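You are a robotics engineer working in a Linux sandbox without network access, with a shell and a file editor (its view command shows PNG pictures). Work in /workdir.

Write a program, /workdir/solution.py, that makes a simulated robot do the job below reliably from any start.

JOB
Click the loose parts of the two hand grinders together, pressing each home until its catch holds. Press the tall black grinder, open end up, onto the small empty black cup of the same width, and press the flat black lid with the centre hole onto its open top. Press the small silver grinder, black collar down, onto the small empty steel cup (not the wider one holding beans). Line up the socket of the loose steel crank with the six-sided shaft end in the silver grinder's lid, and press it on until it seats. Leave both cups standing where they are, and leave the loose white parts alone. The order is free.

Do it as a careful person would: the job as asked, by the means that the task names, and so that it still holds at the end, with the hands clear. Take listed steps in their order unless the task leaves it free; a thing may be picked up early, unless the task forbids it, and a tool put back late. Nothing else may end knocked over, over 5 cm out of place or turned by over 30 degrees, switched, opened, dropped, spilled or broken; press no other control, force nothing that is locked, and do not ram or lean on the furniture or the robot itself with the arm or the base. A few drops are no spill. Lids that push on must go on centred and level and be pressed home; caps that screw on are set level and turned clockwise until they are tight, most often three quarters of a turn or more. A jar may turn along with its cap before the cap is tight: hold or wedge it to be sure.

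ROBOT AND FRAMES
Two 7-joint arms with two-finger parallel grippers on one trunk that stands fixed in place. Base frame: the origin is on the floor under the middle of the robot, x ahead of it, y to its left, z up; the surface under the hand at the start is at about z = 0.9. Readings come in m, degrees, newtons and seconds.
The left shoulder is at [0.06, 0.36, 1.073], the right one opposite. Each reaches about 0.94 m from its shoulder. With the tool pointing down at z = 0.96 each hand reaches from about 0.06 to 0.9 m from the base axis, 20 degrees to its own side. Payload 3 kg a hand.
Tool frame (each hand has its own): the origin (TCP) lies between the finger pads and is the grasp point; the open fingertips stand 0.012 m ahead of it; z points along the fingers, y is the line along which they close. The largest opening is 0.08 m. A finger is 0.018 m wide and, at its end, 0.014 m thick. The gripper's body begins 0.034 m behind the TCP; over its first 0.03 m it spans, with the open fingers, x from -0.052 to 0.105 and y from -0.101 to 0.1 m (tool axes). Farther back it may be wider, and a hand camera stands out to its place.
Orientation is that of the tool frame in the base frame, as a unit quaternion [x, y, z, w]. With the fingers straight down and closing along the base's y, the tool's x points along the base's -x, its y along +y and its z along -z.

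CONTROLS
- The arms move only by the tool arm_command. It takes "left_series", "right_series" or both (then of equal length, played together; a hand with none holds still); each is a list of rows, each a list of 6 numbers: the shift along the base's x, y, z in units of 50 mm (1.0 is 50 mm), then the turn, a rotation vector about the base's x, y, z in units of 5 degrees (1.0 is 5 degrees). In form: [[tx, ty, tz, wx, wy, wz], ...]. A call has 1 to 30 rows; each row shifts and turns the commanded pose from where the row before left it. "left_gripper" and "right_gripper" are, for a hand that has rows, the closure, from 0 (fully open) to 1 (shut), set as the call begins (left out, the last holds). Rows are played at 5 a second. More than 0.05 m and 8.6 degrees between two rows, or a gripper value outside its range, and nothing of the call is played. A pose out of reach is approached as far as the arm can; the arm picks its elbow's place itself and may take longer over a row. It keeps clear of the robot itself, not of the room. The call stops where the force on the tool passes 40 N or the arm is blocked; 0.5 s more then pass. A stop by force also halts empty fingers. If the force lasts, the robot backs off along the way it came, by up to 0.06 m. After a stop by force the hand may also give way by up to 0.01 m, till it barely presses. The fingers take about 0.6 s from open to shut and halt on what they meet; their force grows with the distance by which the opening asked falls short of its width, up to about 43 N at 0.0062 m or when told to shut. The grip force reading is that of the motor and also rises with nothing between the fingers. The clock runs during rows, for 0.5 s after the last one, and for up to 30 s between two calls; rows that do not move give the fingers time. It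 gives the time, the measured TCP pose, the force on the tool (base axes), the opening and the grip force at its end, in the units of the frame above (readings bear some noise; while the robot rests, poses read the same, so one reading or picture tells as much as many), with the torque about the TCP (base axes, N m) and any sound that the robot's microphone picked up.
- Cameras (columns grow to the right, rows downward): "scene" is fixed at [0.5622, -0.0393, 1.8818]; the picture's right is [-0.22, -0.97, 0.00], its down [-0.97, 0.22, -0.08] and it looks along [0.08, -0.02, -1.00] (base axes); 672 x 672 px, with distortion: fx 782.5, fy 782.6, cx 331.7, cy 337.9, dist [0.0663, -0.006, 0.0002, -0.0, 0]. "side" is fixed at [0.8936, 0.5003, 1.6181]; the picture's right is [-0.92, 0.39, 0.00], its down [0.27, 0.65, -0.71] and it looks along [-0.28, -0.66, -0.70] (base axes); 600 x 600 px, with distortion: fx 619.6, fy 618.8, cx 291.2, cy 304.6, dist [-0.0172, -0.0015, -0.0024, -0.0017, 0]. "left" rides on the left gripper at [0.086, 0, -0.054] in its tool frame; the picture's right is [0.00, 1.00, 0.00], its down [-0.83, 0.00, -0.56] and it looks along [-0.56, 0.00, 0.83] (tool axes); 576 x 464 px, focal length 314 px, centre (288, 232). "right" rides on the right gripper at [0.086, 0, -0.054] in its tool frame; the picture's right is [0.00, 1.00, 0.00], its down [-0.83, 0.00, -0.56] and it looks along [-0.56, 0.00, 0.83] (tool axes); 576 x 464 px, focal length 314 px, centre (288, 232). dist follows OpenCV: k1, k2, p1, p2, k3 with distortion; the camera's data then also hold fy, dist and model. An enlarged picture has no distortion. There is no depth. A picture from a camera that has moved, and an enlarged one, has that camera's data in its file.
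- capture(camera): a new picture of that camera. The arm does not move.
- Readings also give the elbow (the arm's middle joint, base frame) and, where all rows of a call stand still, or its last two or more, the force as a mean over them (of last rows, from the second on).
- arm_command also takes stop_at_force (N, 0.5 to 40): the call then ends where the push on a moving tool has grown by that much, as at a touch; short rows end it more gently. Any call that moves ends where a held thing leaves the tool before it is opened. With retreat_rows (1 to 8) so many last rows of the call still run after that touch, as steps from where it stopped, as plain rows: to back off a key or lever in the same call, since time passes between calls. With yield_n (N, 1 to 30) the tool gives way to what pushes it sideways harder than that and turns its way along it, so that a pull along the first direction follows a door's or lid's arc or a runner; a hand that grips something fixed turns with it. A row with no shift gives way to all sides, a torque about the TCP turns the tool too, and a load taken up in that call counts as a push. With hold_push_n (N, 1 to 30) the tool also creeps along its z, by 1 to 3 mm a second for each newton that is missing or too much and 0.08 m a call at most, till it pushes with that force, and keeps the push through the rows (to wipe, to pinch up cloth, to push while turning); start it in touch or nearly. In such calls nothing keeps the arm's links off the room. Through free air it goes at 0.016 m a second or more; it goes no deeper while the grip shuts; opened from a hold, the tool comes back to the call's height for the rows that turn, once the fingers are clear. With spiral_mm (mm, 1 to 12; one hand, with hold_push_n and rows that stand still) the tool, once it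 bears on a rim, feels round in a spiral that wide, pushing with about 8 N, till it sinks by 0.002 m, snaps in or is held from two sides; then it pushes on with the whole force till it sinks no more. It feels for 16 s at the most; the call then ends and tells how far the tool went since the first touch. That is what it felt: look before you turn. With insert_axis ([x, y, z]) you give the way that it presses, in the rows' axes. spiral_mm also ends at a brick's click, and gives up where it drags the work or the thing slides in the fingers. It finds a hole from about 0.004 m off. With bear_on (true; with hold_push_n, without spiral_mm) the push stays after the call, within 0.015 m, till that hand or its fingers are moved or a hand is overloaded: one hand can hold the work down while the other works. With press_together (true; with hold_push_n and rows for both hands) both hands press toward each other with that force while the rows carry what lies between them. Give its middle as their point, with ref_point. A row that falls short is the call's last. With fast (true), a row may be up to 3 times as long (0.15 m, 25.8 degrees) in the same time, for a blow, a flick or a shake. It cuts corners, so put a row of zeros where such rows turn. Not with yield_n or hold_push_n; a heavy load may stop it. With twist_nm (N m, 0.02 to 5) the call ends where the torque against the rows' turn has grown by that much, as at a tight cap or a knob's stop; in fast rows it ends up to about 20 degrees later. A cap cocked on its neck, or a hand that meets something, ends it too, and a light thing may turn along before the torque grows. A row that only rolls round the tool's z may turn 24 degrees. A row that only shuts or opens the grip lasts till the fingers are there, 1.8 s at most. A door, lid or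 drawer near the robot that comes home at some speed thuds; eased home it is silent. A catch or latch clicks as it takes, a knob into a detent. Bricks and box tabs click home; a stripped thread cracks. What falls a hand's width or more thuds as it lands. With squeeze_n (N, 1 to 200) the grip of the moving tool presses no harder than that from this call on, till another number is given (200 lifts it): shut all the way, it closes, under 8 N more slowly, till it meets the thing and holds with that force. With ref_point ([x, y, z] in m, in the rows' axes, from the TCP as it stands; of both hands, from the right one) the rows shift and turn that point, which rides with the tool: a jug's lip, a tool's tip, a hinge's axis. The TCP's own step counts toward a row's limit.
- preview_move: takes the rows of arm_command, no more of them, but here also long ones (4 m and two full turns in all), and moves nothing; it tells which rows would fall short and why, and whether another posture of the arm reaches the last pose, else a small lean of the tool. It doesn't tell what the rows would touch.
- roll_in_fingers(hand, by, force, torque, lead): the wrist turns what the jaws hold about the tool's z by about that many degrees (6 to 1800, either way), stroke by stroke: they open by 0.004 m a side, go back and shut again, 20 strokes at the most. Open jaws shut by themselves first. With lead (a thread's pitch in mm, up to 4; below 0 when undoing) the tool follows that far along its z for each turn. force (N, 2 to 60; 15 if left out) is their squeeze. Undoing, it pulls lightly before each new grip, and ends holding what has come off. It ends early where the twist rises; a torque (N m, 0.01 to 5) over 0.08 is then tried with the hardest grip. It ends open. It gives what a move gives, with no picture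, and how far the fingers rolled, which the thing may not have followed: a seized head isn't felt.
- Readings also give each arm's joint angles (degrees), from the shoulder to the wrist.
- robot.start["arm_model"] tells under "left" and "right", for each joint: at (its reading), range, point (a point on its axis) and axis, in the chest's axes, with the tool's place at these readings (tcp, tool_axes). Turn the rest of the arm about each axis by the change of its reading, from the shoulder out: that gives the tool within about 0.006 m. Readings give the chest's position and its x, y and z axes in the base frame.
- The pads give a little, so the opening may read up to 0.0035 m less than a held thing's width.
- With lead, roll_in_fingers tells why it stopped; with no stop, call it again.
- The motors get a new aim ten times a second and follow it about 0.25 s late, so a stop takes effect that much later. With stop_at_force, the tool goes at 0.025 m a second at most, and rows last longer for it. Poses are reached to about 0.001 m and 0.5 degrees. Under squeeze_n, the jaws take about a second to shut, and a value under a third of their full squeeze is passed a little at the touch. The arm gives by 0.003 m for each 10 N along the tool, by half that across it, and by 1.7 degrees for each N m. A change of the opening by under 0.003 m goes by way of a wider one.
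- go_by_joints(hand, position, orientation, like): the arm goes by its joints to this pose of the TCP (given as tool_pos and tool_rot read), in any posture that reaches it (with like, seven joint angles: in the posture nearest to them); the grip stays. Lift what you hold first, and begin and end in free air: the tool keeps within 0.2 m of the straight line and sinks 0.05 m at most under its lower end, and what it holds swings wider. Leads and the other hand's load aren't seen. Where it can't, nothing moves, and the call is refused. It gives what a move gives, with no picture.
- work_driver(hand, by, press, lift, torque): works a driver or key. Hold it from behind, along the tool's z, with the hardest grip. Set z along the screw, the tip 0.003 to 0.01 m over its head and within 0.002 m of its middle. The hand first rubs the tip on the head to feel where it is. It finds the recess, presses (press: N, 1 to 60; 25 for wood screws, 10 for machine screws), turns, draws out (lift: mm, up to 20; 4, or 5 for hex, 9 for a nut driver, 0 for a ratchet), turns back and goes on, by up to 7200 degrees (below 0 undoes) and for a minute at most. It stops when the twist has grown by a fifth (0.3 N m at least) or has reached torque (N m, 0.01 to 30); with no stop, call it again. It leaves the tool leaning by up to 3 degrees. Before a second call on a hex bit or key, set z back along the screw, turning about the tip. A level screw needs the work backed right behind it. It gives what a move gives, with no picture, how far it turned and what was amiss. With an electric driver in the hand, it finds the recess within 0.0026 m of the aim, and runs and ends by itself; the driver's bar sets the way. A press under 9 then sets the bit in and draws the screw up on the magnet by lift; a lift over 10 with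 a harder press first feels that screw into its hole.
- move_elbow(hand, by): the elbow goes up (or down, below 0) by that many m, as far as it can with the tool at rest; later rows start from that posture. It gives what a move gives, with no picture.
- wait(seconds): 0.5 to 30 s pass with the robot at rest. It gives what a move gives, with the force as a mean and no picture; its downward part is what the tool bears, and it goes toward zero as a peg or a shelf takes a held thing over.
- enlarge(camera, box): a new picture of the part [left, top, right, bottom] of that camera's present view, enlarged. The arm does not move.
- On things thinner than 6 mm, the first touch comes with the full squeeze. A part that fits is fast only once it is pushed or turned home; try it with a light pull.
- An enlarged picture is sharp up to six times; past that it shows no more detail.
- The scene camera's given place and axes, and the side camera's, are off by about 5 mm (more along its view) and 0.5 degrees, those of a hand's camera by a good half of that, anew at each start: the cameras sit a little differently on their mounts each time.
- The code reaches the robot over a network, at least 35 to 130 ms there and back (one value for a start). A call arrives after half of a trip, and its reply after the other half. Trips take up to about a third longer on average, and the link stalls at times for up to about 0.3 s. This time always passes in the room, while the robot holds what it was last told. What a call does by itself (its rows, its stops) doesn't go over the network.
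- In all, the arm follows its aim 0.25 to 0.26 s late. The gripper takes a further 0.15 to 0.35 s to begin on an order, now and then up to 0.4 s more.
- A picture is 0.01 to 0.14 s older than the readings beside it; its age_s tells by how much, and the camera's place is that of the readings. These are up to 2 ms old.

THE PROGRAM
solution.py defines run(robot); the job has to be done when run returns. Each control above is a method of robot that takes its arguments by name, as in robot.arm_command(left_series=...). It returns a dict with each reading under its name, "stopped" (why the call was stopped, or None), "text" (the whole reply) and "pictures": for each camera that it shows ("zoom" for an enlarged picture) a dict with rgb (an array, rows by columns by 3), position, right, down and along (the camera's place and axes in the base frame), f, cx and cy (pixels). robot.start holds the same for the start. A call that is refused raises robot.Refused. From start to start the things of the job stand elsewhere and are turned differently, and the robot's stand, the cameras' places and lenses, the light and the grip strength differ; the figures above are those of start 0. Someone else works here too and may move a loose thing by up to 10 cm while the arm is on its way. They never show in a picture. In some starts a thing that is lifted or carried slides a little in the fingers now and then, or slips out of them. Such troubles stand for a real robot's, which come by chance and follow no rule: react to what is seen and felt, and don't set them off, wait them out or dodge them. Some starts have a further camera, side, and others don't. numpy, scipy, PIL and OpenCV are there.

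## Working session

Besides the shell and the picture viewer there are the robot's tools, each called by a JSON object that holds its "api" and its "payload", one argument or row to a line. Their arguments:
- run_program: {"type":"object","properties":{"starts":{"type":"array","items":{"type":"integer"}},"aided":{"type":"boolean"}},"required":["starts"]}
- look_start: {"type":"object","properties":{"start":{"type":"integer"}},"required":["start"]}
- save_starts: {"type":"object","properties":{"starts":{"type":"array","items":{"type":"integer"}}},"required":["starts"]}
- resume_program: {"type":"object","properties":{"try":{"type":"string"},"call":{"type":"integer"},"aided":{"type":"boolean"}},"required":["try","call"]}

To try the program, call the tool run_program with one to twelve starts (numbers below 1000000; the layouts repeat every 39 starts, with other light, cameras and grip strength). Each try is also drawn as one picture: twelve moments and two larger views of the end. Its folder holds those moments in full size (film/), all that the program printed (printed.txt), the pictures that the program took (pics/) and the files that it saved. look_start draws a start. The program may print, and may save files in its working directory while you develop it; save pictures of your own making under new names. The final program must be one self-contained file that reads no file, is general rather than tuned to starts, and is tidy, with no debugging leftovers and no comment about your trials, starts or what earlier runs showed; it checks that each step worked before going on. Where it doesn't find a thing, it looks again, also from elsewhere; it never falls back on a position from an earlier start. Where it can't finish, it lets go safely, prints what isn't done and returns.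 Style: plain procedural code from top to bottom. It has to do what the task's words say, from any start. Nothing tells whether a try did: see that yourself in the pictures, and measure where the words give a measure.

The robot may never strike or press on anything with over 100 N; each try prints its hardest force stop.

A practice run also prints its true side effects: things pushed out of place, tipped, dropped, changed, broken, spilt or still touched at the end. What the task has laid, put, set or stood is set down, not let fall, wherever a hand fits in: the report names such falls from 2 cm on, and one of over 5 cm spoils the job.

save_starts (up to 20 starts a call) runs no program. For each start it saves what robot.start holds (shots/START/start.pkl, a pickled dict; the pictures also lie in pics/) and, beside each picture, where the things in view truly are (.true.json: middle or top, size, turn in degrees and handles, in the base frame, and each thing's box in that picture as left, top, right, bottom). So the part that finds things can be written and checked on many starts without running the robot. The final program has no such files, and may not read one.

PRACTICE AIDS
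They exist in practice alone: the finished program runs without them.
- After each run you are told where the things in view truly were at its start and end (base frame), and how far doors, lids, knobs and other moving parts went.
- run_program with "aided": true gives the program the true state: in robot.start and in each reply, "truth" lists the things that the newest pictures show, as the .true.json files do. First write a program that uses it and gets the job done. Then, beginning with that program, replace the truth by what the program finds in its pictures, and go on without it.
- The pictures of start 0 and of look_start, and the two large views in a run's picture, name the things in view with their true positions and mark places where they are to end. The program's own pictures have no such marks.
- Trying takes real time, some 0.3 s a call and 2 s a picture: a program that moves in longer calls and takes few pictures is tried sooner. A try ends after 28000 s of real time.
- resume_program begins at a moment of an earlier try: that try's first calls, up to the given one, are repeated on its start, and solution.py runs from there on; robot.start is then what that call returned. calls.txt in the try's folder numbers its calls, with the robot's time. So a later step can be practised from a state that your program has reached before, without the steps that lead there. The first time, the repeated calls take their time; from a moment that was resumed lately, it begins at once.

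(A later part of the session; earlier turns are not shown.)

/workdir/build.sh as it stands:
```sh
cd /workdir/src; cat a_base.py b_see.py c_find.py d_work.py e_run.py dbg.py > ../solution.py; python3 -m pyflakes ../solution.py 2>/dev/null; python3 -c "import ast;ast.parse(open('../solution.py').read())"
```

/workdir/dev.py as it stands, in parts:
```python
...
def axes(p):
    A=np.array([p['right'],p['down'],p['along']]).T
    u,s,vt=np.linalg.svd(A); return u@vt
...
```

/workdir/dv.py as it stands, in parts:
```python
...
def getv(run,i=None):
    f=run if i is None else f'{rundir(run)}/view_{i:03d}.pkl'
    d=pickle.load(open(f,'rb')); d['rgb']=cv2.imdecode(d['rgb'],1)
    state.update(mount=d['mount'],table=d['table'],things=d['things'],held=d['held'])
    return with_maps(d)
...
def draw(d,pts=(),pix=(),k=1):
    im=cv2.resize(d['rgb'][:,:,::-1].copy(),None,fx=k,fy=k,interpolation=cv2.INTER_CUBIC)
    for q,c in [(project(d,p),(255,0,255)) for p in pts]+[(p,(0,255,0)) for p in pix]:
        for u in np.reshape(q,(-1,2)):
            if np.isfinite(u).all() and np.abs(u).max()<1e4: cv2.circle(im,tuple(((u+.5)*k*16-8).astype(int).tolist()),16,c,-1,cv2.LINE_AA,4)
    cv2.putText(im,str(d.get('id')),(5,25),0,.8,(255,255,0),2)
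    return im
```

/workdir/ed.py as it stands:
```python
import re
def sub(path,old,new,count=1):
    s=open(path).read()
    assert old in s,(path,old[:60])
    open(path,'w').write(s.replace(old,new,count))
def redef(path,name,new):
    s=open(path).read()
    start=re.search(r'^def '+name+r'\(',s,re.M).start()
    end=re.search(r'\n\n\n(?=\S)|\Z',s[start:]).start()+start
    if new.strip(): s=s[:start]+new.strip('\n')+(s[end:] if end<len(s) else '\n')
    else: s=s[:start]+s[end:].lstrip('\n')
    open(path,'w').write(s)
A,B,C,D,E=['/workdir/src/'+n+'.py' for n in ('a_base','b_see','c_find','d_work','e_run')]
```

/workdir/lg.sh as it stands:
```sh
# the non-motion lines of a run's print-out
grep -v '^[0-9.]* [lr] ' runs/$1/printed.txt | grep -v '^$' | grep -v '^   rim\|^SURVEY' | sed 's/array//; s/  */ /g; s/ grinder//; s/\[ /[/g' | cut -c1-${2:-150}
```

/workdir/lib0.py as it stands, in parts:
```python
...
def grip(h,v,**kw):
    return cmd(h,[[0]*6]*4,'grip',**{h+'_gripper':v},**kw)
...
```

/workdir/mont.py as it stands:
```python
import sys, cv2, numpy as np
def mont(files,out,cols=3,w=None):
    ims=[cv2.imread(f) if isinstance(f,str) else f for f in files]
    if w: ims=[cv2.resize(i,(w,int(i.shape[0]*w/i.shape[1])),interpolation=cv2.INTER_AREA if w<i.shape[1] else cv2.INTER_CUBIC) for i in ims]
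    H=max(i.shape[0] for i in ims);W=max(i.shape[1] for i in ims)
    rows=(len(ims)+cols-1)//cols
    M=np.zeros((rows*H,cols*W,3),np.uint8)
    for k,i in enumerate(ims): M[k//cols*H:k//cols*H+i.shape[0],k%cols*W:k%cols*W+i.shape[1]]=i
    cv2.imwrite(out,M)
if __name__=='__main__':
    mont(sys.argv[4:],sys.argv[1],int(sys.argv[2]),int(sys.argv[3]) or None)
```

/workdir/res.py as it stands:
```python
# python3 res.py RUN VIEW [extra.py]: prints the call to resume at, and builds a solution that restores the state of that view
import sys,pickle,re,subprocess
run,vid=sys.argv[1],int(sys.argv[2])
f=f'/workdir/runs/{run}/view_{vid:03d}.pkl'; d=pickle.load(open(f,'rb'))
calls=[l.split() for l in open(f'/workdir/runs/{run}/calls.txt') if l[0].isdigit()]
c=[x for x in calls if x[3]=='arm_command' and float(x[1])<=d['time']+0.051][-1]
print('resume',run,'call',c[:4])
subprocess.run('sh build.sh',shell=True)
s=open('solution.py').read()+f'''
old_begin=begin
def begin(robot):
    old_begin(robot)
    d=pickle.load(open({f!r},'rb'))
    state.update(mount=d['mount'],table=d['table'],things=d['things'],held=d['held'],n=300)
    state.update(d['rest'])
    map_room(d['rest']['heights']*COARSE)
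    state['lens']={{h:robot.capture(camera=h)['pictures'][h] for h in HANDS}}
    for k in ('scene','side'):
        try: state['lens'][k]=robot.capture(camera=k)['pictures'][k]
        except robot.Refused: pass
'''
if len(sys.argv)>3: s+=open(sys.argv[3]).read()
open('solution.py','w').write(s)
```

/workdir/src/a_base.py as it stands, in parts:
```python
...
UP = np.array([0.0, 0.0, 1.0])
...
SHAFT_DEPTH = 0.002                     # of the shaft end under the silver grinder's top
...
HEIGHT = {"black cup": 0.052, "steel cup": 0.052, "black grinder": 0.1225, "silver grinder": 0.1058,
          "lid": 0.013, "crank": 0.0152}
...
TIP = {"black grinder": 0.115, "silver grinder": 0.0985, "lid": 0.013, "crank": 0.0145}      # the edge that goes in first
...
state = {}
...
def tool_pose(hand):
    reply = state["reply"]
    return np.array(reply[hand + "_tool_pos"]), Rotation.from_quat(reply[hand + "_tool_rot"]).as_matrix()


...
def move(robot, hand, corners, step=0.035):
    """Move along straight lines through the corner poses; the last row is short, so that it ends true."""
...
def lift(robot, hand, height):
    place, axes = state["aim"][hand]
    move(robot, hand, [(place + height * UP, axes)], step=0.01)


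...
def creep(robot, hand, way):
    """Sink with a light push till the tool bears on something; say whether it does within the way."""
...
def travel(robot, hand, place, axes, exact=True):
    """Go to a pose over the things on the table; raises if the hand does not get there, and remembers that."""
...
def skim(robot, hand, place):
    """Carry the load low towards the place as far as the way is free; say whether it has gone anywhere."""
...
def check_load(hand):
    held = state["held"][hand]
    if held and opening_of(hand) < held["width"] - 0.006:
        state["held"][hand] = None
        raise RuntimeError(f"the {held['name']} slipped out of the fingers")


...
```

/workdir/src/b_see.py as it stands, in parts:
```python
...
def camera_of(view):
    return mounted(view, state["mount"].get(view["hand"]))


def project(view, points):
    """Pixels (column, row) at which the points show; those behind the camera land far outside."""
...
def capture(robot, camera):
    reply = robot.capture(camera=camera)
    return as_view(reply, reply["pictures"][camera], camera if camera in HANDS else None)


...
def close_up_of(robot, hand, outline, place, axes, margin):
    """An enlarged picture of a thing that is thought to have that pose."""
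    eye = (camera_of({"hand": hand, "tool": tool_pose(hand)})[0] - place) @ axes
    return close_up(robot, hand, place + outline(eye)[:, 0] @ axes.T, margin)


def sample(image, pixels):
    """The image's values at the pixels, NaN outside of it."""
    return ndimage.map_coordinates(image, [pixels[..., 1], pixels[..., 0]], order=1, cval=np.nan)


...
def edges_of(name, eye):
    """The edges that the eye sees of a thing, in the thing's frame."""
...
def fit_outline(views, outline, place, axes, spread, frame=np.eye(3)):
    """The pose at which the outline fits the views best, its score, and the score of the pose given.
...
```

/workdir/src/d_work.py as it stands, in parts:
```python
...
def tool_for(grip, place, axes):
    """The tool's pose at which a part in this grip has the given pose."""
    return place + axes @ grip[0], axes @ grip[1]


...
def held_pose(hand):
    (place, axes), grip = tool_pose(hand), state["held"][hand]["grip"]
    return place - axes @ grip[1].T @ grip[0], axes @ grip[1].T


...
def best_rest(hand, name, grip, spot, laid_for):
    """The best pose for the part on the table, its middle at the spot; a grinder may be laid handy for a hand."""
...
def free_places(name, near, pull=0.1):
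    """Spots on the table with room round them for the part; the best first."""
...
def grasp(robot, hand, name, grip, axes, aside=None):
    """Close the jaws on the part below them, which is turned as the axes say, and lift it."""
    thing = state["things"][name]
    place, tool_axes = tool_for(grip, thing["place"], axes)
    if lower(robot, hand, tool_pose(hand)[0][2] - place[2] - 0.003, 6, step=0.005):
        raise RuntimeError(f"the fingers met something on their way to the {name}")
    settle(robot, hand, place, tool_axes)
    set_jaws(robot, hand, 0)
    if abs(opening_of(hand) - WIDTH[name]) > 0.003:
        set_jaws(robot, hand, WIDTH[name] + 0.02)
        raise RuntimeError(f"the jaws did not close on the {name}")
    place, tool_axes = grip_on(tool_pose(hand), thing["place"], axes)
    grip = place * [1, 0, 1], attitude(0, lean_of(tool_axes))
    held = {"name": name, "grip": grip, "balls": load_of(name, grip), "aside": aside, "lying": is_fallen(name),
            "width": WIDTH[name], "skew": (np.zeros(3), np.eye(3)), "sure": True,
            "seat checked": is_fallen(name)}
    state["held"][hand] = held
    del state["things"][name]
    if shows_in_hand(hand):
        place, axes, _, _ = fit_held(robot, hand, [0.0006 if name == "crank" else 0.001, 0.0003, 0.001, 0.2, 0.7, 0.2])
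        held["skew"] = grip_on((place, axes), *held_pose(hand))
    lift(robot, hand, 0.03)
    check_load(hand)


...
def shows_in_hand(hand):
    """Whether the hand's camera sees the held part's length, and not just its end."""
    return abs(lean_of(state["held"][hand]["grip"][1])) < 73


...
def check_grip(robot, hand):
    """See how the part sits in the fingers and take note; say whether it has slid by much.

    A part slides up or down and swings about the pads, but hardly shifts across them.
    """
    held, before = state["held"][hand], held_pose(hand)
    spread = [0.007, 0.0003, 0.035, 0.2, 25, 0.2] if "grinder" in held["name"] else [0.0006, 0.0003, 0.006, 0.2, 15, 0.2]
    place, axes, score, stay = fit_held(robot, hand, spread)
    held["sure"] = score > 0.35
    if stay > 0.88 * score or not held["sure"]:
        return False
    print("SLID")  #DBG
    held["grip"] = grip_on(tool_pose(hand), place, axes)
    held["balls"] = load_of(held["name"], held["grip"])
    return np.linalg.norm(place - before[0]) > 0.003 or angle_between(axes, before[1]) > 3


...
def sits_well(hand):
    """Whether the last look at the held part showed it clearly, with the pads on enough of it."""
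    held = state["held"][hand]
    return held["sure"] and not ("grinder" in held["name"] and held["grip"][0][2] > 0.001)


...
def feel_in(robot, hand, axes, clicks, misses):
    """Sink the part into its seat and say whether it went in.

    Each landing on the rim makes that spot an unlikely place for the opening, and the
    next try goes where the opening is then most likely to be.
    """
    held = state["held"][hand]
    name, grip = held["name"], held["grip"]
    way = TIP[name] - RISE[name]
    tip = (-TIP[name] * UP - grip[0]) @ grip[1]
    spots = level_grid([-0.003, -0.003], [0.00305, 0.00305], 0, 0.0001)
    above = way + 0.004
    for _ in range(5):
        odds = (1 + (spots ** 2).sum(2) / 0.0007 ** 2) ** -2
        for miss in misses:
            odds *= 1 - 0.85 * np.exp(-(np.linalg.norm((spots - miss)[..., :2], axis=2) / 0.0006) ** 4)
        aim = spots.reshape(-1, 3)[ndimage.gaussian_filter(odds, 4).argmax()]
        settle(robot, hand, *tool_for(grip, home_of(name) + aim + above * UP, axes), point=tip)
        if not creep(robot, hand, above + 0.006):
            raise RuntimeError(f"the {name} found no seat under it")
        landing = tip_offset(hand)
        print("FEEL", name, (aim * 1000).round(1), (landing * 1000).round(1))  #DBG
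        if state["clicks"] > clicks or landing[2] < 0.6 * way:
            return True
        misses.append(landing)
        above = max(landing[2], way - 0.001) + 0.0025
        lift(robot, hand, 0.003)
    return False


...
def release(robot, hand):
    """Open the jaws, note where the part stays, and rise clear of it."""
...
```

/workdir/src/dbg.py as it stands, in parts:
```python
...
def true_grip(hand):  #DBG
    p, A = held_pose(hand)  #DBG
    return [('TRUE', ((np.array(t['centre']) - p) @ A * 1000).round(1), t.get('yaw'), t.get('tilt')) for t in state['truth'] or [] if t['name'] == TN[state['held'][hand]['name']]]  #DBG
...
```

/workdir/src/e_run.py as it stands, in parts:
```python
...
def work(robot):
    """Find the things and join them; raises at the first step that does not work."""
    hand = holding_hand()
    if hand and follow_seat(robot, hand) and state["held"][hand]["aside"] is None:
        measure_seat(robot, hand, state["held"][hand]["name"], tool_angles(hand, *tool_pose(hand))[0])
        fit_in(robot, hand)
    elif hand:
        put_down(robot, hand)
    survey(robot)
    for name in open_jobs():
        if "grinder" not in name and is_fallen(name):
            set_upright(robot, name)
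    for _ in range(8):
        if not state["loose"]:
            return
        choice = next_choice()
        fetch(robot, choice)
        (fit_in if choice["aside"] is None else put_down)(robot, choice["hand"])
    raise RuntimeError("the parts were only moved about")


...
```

```bash
cd /workdir; cat > fs.py <<'EOF'
import glob,re,sys,numpy as np
from collections import defaultdict
S=defaultdict(list)
for f in sorted(sum([glob.glob(f'runs/{r}_*/printed.txt') for r in sys.argv[1:]],[])):
    cur=[]
    for l in open(f):
        m=re.match(r'FEEL (.*?) \[(.*?)\] \[(.*?)\]',l)
        if m: cur.append((np.array(m[2].split(),float),np.array(m[3].split(),float))); name=m[1]
        elif l.startswith('DONE'): S[l[5:].strip()].append((f.split('/')[1],cur)); cur=[]
        elif l.startswith('ERR'): cur=[]
for name,ser in S.items():
    print(name,len(ser),'tries',sorted(len(c) for _,c in ser))
    e=np.array([l[:2]-a[:2] for _,c in ser for a,l in c[:-1]])
    if len(e): print('  scatter of misses',e.std(0).round(2))
    ok=np.array([c[-1][1] for _,c in ser if c]); print('  success landings std',ok[:,:2].std(0).round(2),'mean',ok[:,:2].mean(0).round(2))
    d=[(round(float(np.linalg.norm(l[:2]-c[-1][1][:2])),1),float(l[2])) for _,c in ser for a,l in c[:-1]]
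    print('  ',sorted(d)[:60])
EOF
python3 fs.py 032 034 035 037
```

```text
silver grinder 32 tries [1, 1, 1, 1, 1, 1, 1, 1, 1, 1, 1, 1, 1, 1, 1, 1, 1, 1, 1, 2, 2, 2, 2, 2, 2, 2, 2, 2, 3, 3, 3, 5]
  scatter of misses [0.38 0.62]
  success landings std [0.3  0.37] mean [0.   0.12]
   [(0.3, 16.2), (0.5, 14.9), (0.6, 15.2), (0.7, 15.5), (0.7, 15.8), (0.8, 15.2), (0.8, 15.4), (0.8, 15.6), (0.9, 15.4), (0.9, 15.7), (1.0, 15.1), (1.1, 15.6), (1.2, 15.3), (1.3, 13.8), (1.5, 15.5), (1.6, 13.5), (1.8, 15.6), (2.1, 15.6), (2.2, 14.1)]
black grinder 32 tries [1, 1, 1, 1, 1, 1, 1, 1, 1, 1, 1, 1, 1, 1, 2, 2, 2, 2, 2, 2, 2, 2, 3, 3, 3, 3, 4, 4, 5, 5, 6, 7]
  scatter of misses [0.54 0.47]
  success landings std [0.32 0.44] mean [-0.01 -0.11]
   [(0.1, 16.0), (0.2, 15.2), (0.2, 16.0), (0.3, 16.8), (0.4, 15.9), (0.4, 16.0), (0.4, 16.7), (0.4, 16.8), (0.5, 15.9), (0.5, 16.0), (0.5, 16.1), (0.6, 15.0), (0.6, 15.8), (0.6, 15.9), (0.6, 16.1), (0.6, 16.6), (0.6, 16.8), (0.6, 16.9), (0.7, 15.8), (0.7, 16.1), (0.7, 16.3), (0.8, 15.3), (0.8, 15.8), (0.8, 16.0), (0.8, 16.0), (0.9, 16.2), (0.9, 16.2), (1.1, 15.2), (1.1, 15.5), (1.1, 15.8), (1.1, 16.0), (1.1, 16.6), (1.3, 16.2), (1.3, 16.4), (1.4, 16.1), (1.5, 16.0), (1.5, 16.1), (1.6, 16.2), (1.6, 16.3), (1.7, 15.9), (1.8, 15.3)]
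lid 32 tries [1, 1, 1, 1, 1, 1, 1, 1, 1, 1, 1, 1, 1, 1, 1, 1, 1, 1, 1, 1, 1, 1, 1, 2, 2, 2, 2, 3, 5, 6, 7, 20]
  scatter of misses [0.35 0.44]
  success landings std [0.41 0.4 ] mean [-0.07 -0.17]
   [(0.1, 3.3), (0.1, 5.9), (0.2, 4.0), (0.5, 2.4), (0.5, 3.7), (0.5, 4.0), (0.6, 3.3), (0.6, 5.2), (0.7, 4.3), (0.8, 3.9), (0.9, 3.6), (0.9, 3.7), (0.9, 6.1), (0.9, 6.2), (1.0, 2.9), (1.0, 3.5), (1.0, 3.6), (1.0, 10.0), (1.1, 3.4), (1.1, 4.4), (1.1, 9.9), (1.2, 3.4), (1.2, 4.2), (1.2, 5.7), (1.2, 9.9), (1.3, 5.6), (1.3, 6.0), (1.3, 9.8), (1.5, 3.4), (1.5, 3.5), (1.5, 4.9), (1.6, 3.6), (1.6, 4.5), (1.6, 6.1), (1.8, 3.3), (1.9, 3.7), (2.0, 3.3), (2.3, 3.3), (2.4, 10.0), (2.6, 3.5)]
crank 32 tries [1, 1, 1, 1, 1, 1, 1, 1, 1, 1, 1, 1, 1, 1, 1, 1, 2, 2, 2, 2, 2, 2, 2, 2, 3, 3, 3, 3, 3, 3, 4, 4]
  scatter of misses [0.47 0.4 ]
  success landings std [0.45 0.3 ] mean [ 0.08 -0.08]
   [(0.3, 8.8), (0.4, 9.1), (0.5, 8.6), (0.6, 9.0), (0.7, 8.1), (0.7, 8.6), (0.8, 9.0), (0.8, 9.1), (0.8, 9.2), (0.8, 9.4), (0.8, 10.9), (0.9, 8.7), (0.9, 9.5), (1.0, 8.5), (1.0, 11.5), (1.1, 7.5), (1.1, 8.5), (1.1, 10.9), (1.2, 8.8), (1.2, 11.8), (1.3, 8.9), (1.3, 11.1), (1.3, 11.4), (1.4, 11.0), (1.5, 11.0), (1.5, 11.1)]
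```

```bash
cd /workdir; sh lg.sh 037_start40 140 | sed -n '6,40p'
```

```text
 cal right steel cup [698.17 -343.02 951.67 23.36 -2.1 -1.79 1.08 0.12 -1.03 0.85] 0.236
 lying crank 18 [660.26 -178.4 915.2 ] (np.float64(90.0), [-0.2, 0.0, 1.0]) 0.65 [0.65 0.65 0.64 0.33 0.3 0.29 0.27]
PLAN black left 30 13 70 None
 cal left black cup [670.03 304.02 952.2 23.52 -1.31 0.72 2.84 8.65 -0.39 1.08] 0.308
 top black cup [669.88 304.34 951.9 23.57] 0.205
 top black [810.14 10.13 1022.26 23.59] 0.105
 again black 31 [0.1 -0.17 0. ] 0.0 0.65 0.61
 grip black 32 tip [0.09 -0.34 -0.44] turn [-0.1 0.2 0. ] 0.71 0.61 []
 grip black 33 tip [15.58 -0.34 -33.37] turn [-0.2 -6.4 0. ] 0.34 0.06 []
 grip black 34 tip [11.55 -0.14 -34.86] turn [-0.3 -3.9 -0.1] 0.34 0.08 []
ERR the black cannot be brought to its seat in this grip
 found black cup [0.67 0.306 0.952] 0.39 0.08
 found steel cup [0.698 -0.34 0.952] 0.38 0.51
 found lid [0.77 0.282 0.913] 0.46 0.64
 found silver [0.79 -0.248 1.006] 0.42 1.33
 found black [0.4 -0.72 1.022] 0.0 1.09
 lying black 45 [613.09 262.42 922.88] (np.float64(140.6), [-1.0, 0.0, 0.0]) 0.65 [0.59 0.58 0.58 0.3 0.3 0.29 0.2 ]
 lying crank 47 [660.05 -178.36 915.43] (np.float64(90.0), [-0.2, 0.0, 1.0]) 0.63 [0.62 0.61 0.61 0.34 0.33 0.29 0.28]
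PLAN black left -105 15 142 (([0.72, 0.14]), 'right')
 lying black 49 [613.24 262.61 922.69] (np.float64(140.5), [-1.0, 0.0, 0.0]) 0.6 [0.59 0.58 0.58]
 again black 51 [-0.24 -0.1 0. ] 0.1 0.6 0.56
PLAN silver right 5 3 79 None
 top steel cup [698.02 -343.07 951.79 23.36] 0.104
 top silver [790.09 -249.98 1006.11 23.21] 0.074
 again silver 56 [0.01 -0.14 0. ] 0.0 0.54 0.52
 grip silver 57 tip [-0.3 -0.26 0.29] turn [-0.1 0.3 0. ] 0.6 0.43 []
 grip silver 58 tip [-0.06 -0.1 -0.08] turn [-0. 0.2 0. ] 0.64 0.61 []
 grip silver 59 tip [0.06 -0.09 0. ] turn [-0. 0. 0.] 0.64 0.6 []
 again steel cup 60 [-0.44 -0.12 0. ] 0.0 0.44 0.28
FEEL silver [-0. -0. 0.] [0.5 0.4 -0.1]
PRESS 12 [698.1 -342.8 1008.9] 1
LEFT silver [0.3 0.4 -0.1]
DONE silver
PLAN black left 60 28 76 None
 top black cup [670.27 304.1 951.75 23.59] 0.051
```

View /workdir/runs/037_start40/film.png

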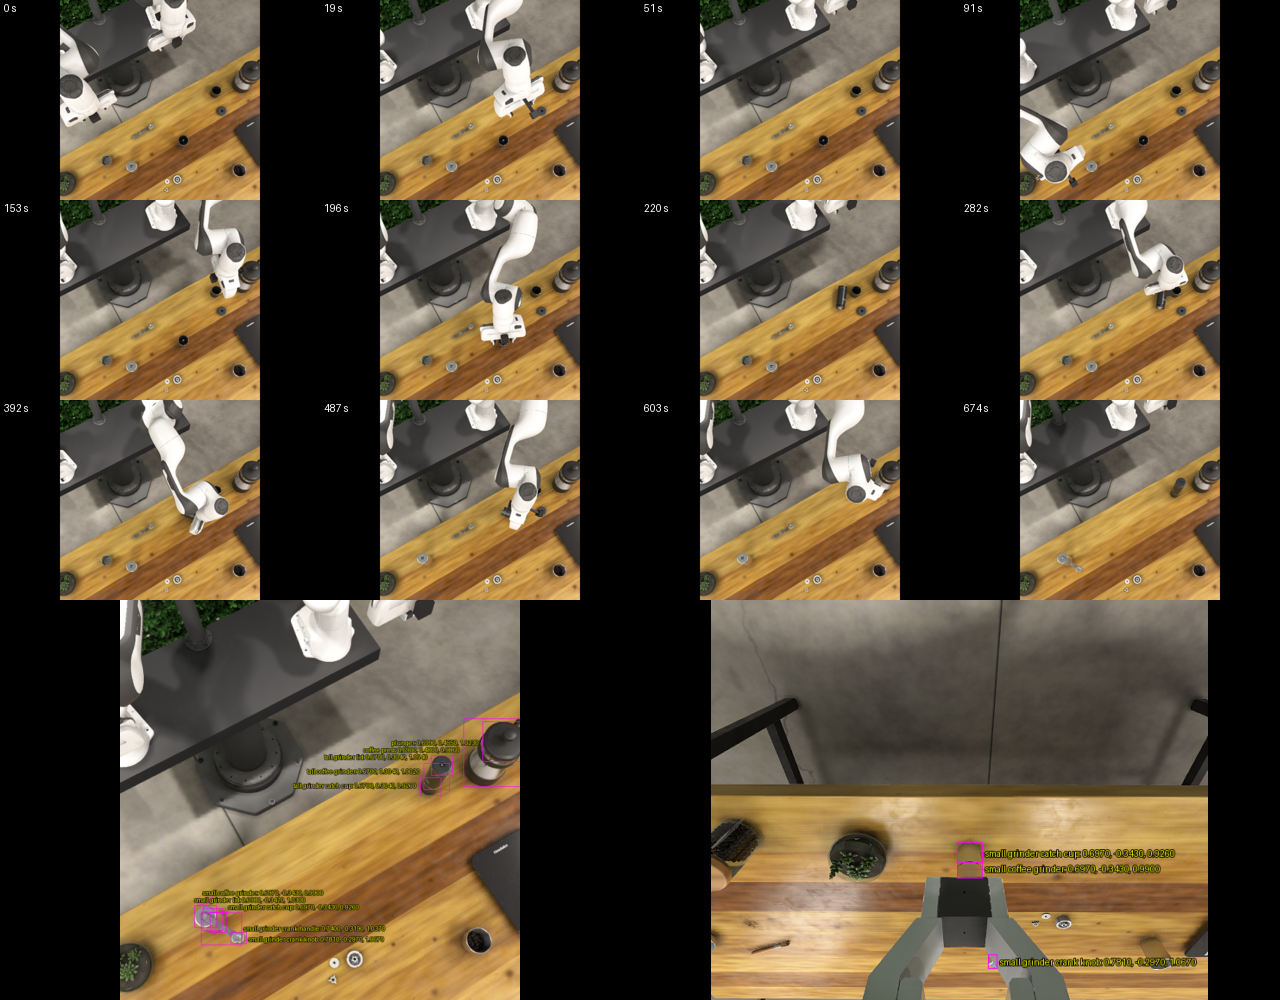

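```bash
cd /workdir; awk '/grip black grinder 32/{q=1} q' runs/037_start40/printed.txt | head -16 | sed "s/{'hold_push_n.*/HOLD/; s/  */ /g" | cut -c1-170; python3 - <<'EOF'
from dv import *
ims=[draw(getv('037_start40',i)) for i in (32,33,34)]
im=np.hstack([cv2.resize(i,(480,387)) for i in ims]); cv2.imwrite('v/a.png',im)
EOF
```

```text
 grip black grinder 32 tip [ 0.09 -0.34 -0.44] turn [-0.1 0.2 0. ] 0.71 0.61 []
199.7 l 0.8099 0.0099 1.0303 [-24.1 -0.1 -29.6] F -0.4 1.2 -2.1 T 0.0 0.02 -0.01 g 0.0469 e [-0.1 -0.3 0.5] 
204.1 l 0.7041 0.2331 1.0306 [-24. 0. -29.7] F 0.3 -0.6 -1.4 T 0.04 0.0 -0.01 g 0.0462 e [0.3 0.1 0.6] 
 grip black grinder 33 tip [ 15.58 -0.34 -33.37] turn [-0.2 -6.4 0. ] 0.34 0.06 []
206.9 l 0.7011 0.1809 1.03 [-11.9 0.1 -29.7] F -0.1 -0.4 -0.7 T 0.01 -0.01 -0.04 g 0.0462 e [1.4 0.8 0.5] 
 grip black grinder 34 tip [ 11.55 -0.14 -34.86] turn [-0.3 -3.9 -0.1] 0.34 0.08 []
209.5 l 0.7009 0.1809 1.0299 [-11.9 0.1 -29.9] F 0.2 0.1 1.9 T 0.05 -0.03 -0.02 g 0.0462 e [0.6 0.5 0.2] HOLD
212.1 l 0.7009 0.1809 1.0299 [-11.9 0.1 -29.8] F -0.6 0.5 0.0 T 0.03 -0.01 -0.02 g 0.0672 e [0. 0. 0.] {'squeeze_n': 200, 'left_gripper': 0.16625000000000012} 
214.1 l 0.7002 0.1799 1.0681 [-11.9 0.1 -29.8] F -0.9 -0.4 0.1 T -0.01 0.02 -0.04 g 0.0672 e [-0.7 -1. -1.8] 
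ERR the black grinder cannot be brought to its seat in this grip
216.4 l 0.7002 0.1809 1.1896 [-11.9 0.1 -29.8] F 0.0 -0.9 0.1 T 0.03 0.01 -0.02 g 0.0672 e [ 0. 1. -0.2] 
220.0 l 0.3806 0.3594 1.2505 [-0.1 -0.3 -0. ] F -0.6 -0.2 -0.5 T 0.0 0.01 0.0 g 0.0672 e [ 0.6 -0.6 0.7] 
221.9 l 0.3806 0.3594 1.2505 [-0.1 -0.3 -0. ] F -0.5 0.4 0.0 T -0.04 -0.02 0.0 g 0.0799 e [ 0.4 -0.4 0.4] {'squeeze_n': 200, 'left_gripper': 0.0} 
224.1 l 0.4991 0.3619 1.2459 [-10.2 0.1 10.2] F 0.3 -0.3 -0.1 T 0.03 0.02 -0.04 g 0.0799 e [-0.3 -0.2 1.1] 
227.2 l 0.5627 0.1007 1.244 [ 0.2 -0.1 10.3] F 0.0 0.5 0.8 T 0.01 0.02 0.0 g 0.0799 e [ 1.4 2.9 -0.8] 
233.6 l 0.7597 0.0993 1.2446 [-180. -0.2 22.1] F 0.0 -0.4 0.6 T -0.02 -0.01 0.0 g 0.0799 e [ 0.4 -0.9 -0.2] 
```

View /workdir/v/a.png

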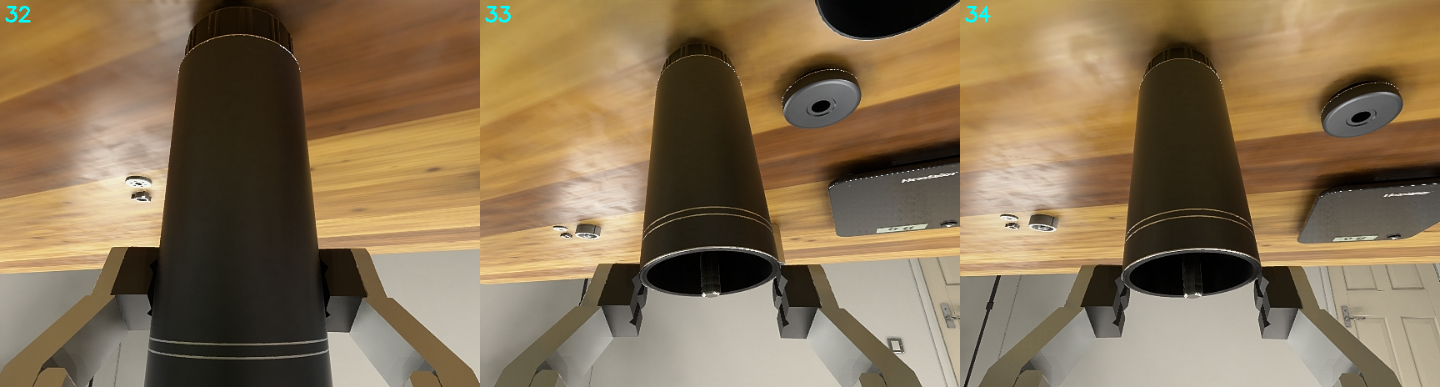

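```bash
cd /workdir; cat > t10.py <<'EOF'
from dv import *
import dv,time
ims=[]
for i in (33,34):
    v=getv('037_start40',i)
    hand='left'; held=state['held'][hand]; grip=held['grip']
    tp,ta=v['tool']; place,axes=tp - ta @ grip[1].T @ grip[0], ta @ grip[1].T
    sp,sa=held['skew']
    def outline(eye): return edges_of(held['name'],eye) @ sa.T + [sp,np.zeros(3)]
    for spread in ([0.007, 0.0003, 0.035, 0.2, 25, 0.2],[0.015, 0.001, 0.04, 1, 25, 0.2],[0.015, 0.001, 0.04, 4, 25, 0.2]):
        p,a,s,st=fit_outline([v],outline,place,axes,spread,axes)
        print(i,((p-place)@axes*1000).round(1),Rotation.from_matrix(axes.T@a).as_rotvec(degrees=True).round(1),round(s,2),'foot',(p-a[:,2]*HEIGHT[held['name']]).round(4),grip[0])
        eye=(camera_of(v)[0]-place)@axes
        if spread[3]!=1: ims.append(cv2.resize(draw(v,[p+outline(eye)[:,0]@a.T]),(400,322)))
cv2.imwrite('v/a.png',np.hstack(ims))
EOF
python3 t10.py
```

```text
33 [  2.7   0.1 -34.1] [-0.2 -6.4  0. ] 0.34 foot [0.7192 0.2261 0.8976] [-0.0003  0.     -0.0228]
33 [  0.8  -0.4 -32.8] [ -3.1 -10.4  -0.1] 0.49 foot [0.7224 0.2172 0.9003] [-0.0003  0.     -0.0228]
33 [  0.4   0.2 -32.7] [ -3.7 -11.3  -0.1] 0.68 foot [0.7235 0.2161 0.9008] [-0.0003  0.     -0.0228]
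34 [  3.8   0.4 -35.1] [-0.3 -3.9 -0.1] 0.34 foot [0.713  0.1784 0.8955] [-0.0003  0.     -0.0228]
34 [  9.9   0.1 -36.6] [-3.2 -6.6  0.3] 0.49 foot [0.7235 0.1695 0.8947] [-0.0003  0.     -0.0228]
34 [  0.    0.2 -32.6] [ -3.7 -11.4   0. ] 0.69 foot [0.7234 0.1685 0.9004] [-0.0003  0.     -0.0228]
```

View /workdir/v/a.png

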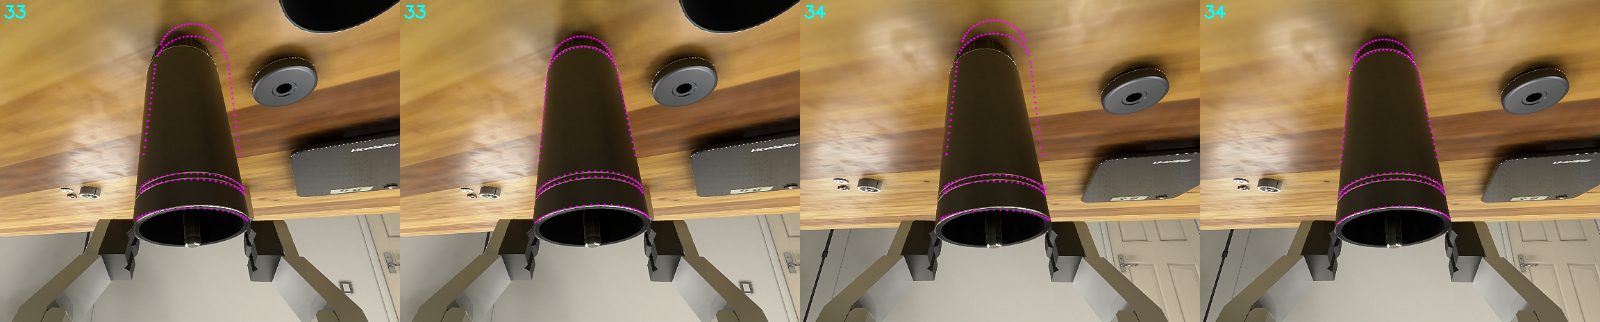

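```bash
cd /workdir; python3 - <<'EOF'
from ed import *
redef(D,'fit_held','''
def fit_held(robot, hand, *spreads):
    """Fit the held part's outline, skewed as the camera saw it when it was taken, to a new picture.

    Each wider spread is searched only if the one before it gave a poor fit.
    """
    held = state["held"][hand]
    (place, axes), (skew_place, skew_axes) = held_pose(hand), held["skew"]

    def outline(eye):
        edges = edges_of(held["name"], eye)
        if held["name"] == "crank":   # the pads cover the sides of its head
            edges = edges[(np.abs(edges[:, 0, 1]) < 0.0058) | (edges[:, 0, 0] > 0.016)]
        return edges @ skew_axes.T + [skew_place, np.zeros(3)]

    view = close_up_of(robot, hand, outline, place, axes, min(spreads[0][2], 0.02) + 0.002)
    points, fits = outline((camera_of(view)[0] - place) @ axes)[:, 0], []
    for spread in spreads:
        fit = fit_outline([view], outline, place, axes, spread, axes)
        shown = max(0.5, np.isfinite(sample(view["light"], project(view, fit[0] + points @ fit[1].T))).mean())
        fits.append((fit[0], fit[1], fit[2] / shown, fit[3] / shown))
        slide = fit[0] - TIP[held["name"]] * fit[1][:, 2] - place + TIP[held["name"]] * axes[:, 2]  #DBG
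        print("   grip", held["name"], view["id"], "tip", (slide @ axes * 1000).round(2), "turn", Rotation.from_matrix(axes.T @ fit[1]).as_rotvec(degrees=True).round(1), round(fits[-1][2], 2), round(fits[-1][3], 2), true_grip(hand))  #DBG
        if fits[-1][2] > 0.55:
            break
    return fits[-1] if fits[-1][2] > 1.2 * fits[0][2] else fits[0]
''')
sub(D,'''    A part slides up or down and swings about the pads, but hardly shifts across them.
    """
    held, before = state["held"][hand], held_pose(hand)
    spread = [0.007, 0.0003, 0.035, 0.2, 25, 0.2] if "grinder" in held["name"] else [0.0006, 0.0003, 0.006, 0.2, 15, 0.2]
    place, axes, score, stay = fit_held(robot, hand, spread)
''','''    A part slides up or down and swings about the pads. It hardly tilts across them,
    unless it is a grinder that hangs by its rim.
    """
    held, before = state["held"][hand], held_pose(hand)
    if "grinder" in held["name"]:
        spreads = [0.007, 0.0003, 0.035, 0.2, 25, 0.2], [0.008, 0.001, 0.04, 7, 28, 0.2]
    else:
        spreads = ([0.0006, 0.0003, 0.006, 0.2, 15, 0.2],)
    place, axes, score, stay = fit_held(robot, hand, *spreads)
''')
sub(D,'''    lift(robot, hand, 0.03)
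    check_load(hand)
''','''    lift(robot, hand, 0.02)
    check_load(hand)
''')
redef(D,'put_down','''
def stand_over_foot(robot, hand):
    """Swing a grinder that has slid down to the table upright over its foot; say whether it was down there."""
    held = state["held"][hand]
    height = HEIGHT[held["name"]]
    for _ in range(3):
        place, axes = held_pose(hand)
        foot = place - height * axes[:, 2]
        if "grinder" not in held["name"] or axes[2, 2] < 0.8 or foot[2] > state["table"] + 0.012:
            return False
        upright = Rotation.from_rotvec(np.cross(axes[:, 2], UP)).as_matrix() @ axes
        move(robot, hand, [tool_for(held["grip"], np.r_[foot[:2], state["table"] + height + 0.001], upright)], 0.004)
        check_load(hand)
        if not check_grip(robot, hand):
            break
    return True


def carry_aside(robot, hand):
    """Bring the held part over a free place of the table."""
    held = state["held"][hand]
    name = held["name"]
    asides = [(spot, hand if held["lying"] else None) for spot in free_places(name, tool_pose(hand)[0], pull=0.5)]
    for aside in filter(None, [held["aside"], *asides]):
        _, pose = best_rest(hand, name, held["grip"], *aside)
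        if pose is not None:
            break
    else:
        raise RuntimeError(f"there is no free place for the {name}")
    if held["aside"]:
        skim(robot, hand, tool_for(held["grip"], *pose)[0])
    for _ in range(3):
        travel(robot, hand, *tool_for(held["grip"], pose[0] + 0.02 * UP, pose[1]))
        if not shows_in_hand(hand) or not check_grip(robot, hand) or stand_over_foot(robot, hand):
            break


def put_down(robot, hand):
    """Set the held part down on the table and let it go."""
    if not stand_over_foot(robot, hand):
        carry_aside(robot, hand)
    creep(robot, hand, 0.06)
    release(robot, hand)
''')
sub(D,'''    Each landing on the rim makes that spot an unlikely place for the opening, and the
    next try goes where the opening is then most likely to be.
''','''    Each landing on the rim makes that spot an unlikely place for the opening, and the
    next try goes where the opening is then most likely to be. A crank that lands on the
    sunken shaft end is off by only a little.
''')
sub(D,'''            odds *= 1 - 0.85 * np.exp(-(np.linalg.norm((spots - miss)[..., :2], axis=2) / 0.0006) ** 4)
''','''            away = np.linalg.norm((spots - miss)[..., :2], axis=2)
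            on_shaft = name == "crank" and miss[2] < way - SHAFT_DEPTH / 2
            odds *= 1 - 0.85 * np.exp(-(away / (0.0004 if on_shaft else 0.0006)) ** 4)
            odds *= 1 + 4 * on_shaft * np.exp(-(away / 0.0012) ** 4)
''')
EOF
python3 res.py 037_start40 33; grep -n '^2[3-8] ' runs/034_start19/calls.txt
```

```text
resume 037_start40 call ['77', '204.1', 's', 'arm_command']
23:23 46.7 s capture
24:24 52.9 s arm_command
25:25 71.9 s arm_command
26:26 72.0 s enlarge
27:27 75.9 s arm_command
28:28 76.0 s enlarge
```

```bash
cd /workdir; cat > src/x_t8.py <<'EOF'
def work(robot):
    check_grip(robot,'left'); print(sits_well('left')); put_down(robot,'left'); capture(robot,'scene'); state['loose']=set()
EOF
python3 res.py 037_start40 33 src/x_t8.py
```

```text
resume 037_start40 call ['77', '204.1', 's', 'arm_command']
```

{"api": "resume_program", "payload": {
  "try": "037_start40",
  "call": 77
}}

```text
start 40: the program ran to its end; ended at 222 s after 14 calls; force stops 0; side effects: none; picture: runs/038_start40/film.png
truly, at the start (base frame, m): tall grinder catch cup middle [0.67, 0.304, 0.926], turned -69.0 degrees; tall coffee grinder middle [0.81, 0.01, 0.973], turned 90.0 degrees; small grinder catch cup middle [0.698, -0.343, 0.926], turned 19.0 degrees; small grinder hex drive middle [0.79, -0.25, 0.998], turned 90.0 degrees; small grinder lid middle [0.79, -0.25, 1.0], turned 90.0 degrees; small coffee grinder middle [0.79, -0.25, 0.961], turned 90.0 degrees; small grinder crank handle middle [0.66, -0.131, 0.902], turned 90.0 degrees; small grinder crank knob middle [0.66, -0.08, 0.923], turned to -0.0 degrees (shut 0.0, open 360.0); plunger middle [0.699, 0.455, 1.023], turned 110.0 degrees
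truly, at the end (base frame, m): tall grinder catch cup middle [0.67, 0.304, 0.926], turned -69.0 degrees; tall coffee grinder middle [0.724, 0.216, 0.973], turned 84.0 degrees; small grinder catch cup middle [0.698, -0.343, 0.926], turned 19.0 degrees; small grinder hex drive middle [0.79, -0.25, 0.998], turned 90.0 degrees; plunger middle [0.699, 0.455, 1.023], turned 110.0 degrees; coffee press middle [0.69, 0.48, 0.986], turned 110.0 degrees
truly, parts that move: small grinder crank knob turns from 0 (shut) to 360 (open) degrees: -0 at the start, -0 to -0 on the way, -0 at the end; tall grinder shaft turns from 0 (shut) to 360 (open) degrees: -0 at the start, -0 to -0 on the way, -0 at the end; kitchen scale tare button slides from 0 (shut) to 2 (open) mm: -0 at the start, -0 to -0 on the way, -0 at the end
```

```bash
cd /workdir; cat runs/038_start40/printed.txt | sed "s/{'hold_push_n.*/HOLD/; s/  */ /g" | cut -c1-130; sh build.sh
```

```text
 grip black grinder 301 tip [ 15.58 -0.54 -33.39] turn [-0.3 -6.4 -0.1] 0.34 0.06 []
 grip black grinder 301 tip [ 22.92 -7.23 -30.32] turn [ -3.7 -11.2 0.1] 0.68 0.06 []
SLID
False
208.2 l 0.7249 0.2154 1.0322 [-24.2 3.6 -19. ] F -0.2 -0.7 -2.3 T 0.03 0.0 0.0 g 0.046 e [ 0.8 0.6 -1. ] 
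 grip black grinder 302 tip [-0.09 -0.09 0.42] turn [-0. -0.3 -0. ] 0.71 0.7 []
210.7 l 0.7249 0.2154 1.0313 [-24.2 3.6 -19.1] F -0.4 0.5 3.0 T 0.0 -0.04 -0.02 g 0.046 e [ 0.5 0.3 -1.5] HOLD
213.3 l 0.7249 0.2154 1.0313 [-24.2 3.6 -19.1] F -0.5 0.5 0.3 T -0.01 -0.04 0.01 g 0.0671 e [0. 0. 0.] {'squeeze_n': 200, 'left_gr
215.3 l 0.7244 0.215 1.0695 [-24.2 3.6 -19.1] F -0.5 -1.1 -0.5 T -0.01 -0.01 -0.02 g 0.0671 e [-0.5 -0.4 -1.8] 
217.8 l 0.7241 0.216 1.1899 [-24.2 3.6 -18.8] F 0.9 -0.3 0.1 T -0.01 0.02 -0.01 g 0.0671 e [-0.3 1. 0.1] 
221.4 l 0.3804 0.3589 1.2502 [0. 0. 0.3] F 0.6 0.0 0.7 T 0.01 0.0 0.0 g 0.0671 e [ 0.4 -1.1 0.4] 
END set() 0 0 
```

```bash
cd /workdir; cat > sl.py <<'EOF'
import glob,re,sys,numpy as np
for f in sorted(sum([glob.glob(f'runs/{r}_*/printed.txt') for r in sys.argv[1:]],[])):
    out=[];n=0
    for l in open(f):
        if l.startswith('PLAN'): n=0
        m=re.match(r'   grip (\w+).*? \d+ tip \[(.*?)\] turn \[(.*?)\] (\S+) (\S+)',l)
        if m:
            n+=1; t=np.array(m[2].split(),float); a=np.array(m[3].split(),float)
            if abs(t[2])>2 or abs(a[1])>4: out.append(f'{m[1]}#{n} z{t[2]:.0f} a{a[1]:.0f}')
        if l.startswith('ERR'): out.append('E:'+' '.join(l.replace('grinder ','').split()[2:7]))
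    if out: print(f.split('/')[1],'; '.join(out))
EOF
python3 sl.py 032 034 035 037
```

```text
032_start1 black#2 z-32 a-7; black#3 z-14 a-26; E:black cannot be brought to; E:black slipped out of the; E:black slipped out of the; E:black cannot be brought to; black#2 z-2 a3; E:black cannot be brought to; E:lid slipped out of the; lid#2 z-4 a-1
032_start2 E:lid slipped out of the; crank#2 z-0 a6; crank#4 z-0 a12; crank#5 z-0 a-6; crank#6 z0 a12; E:crank cannot be brought to
032_start4 black#2 z-22 a1; lid#2 z-2 a0
032_start5 E:loose part can be reached; E:lid slipped out of the; lid#2 z-7 a4; lid#3 z-0 a-7; lid#7 z1 a7
034_start11 E:steel cup is not where
034_start13 E:black cup is not where
034_start15 lid#3 z-6 a-1
034_start16 lid#2 z-7 a-3
035_start3 lid#2 z-4 a3
037_start40 black#2 z-33 a-6; black#3 z-35 a-4; E:black cannot be brought to
037_start41 crank#2 z-0 a4
037_start43 lid#3 z-2 a5
037_start44 E:crank did not go home
037_start49 E:black cup is not where
037_start51 black#2 z-25 a-0; crank#2 z-0 a4
```

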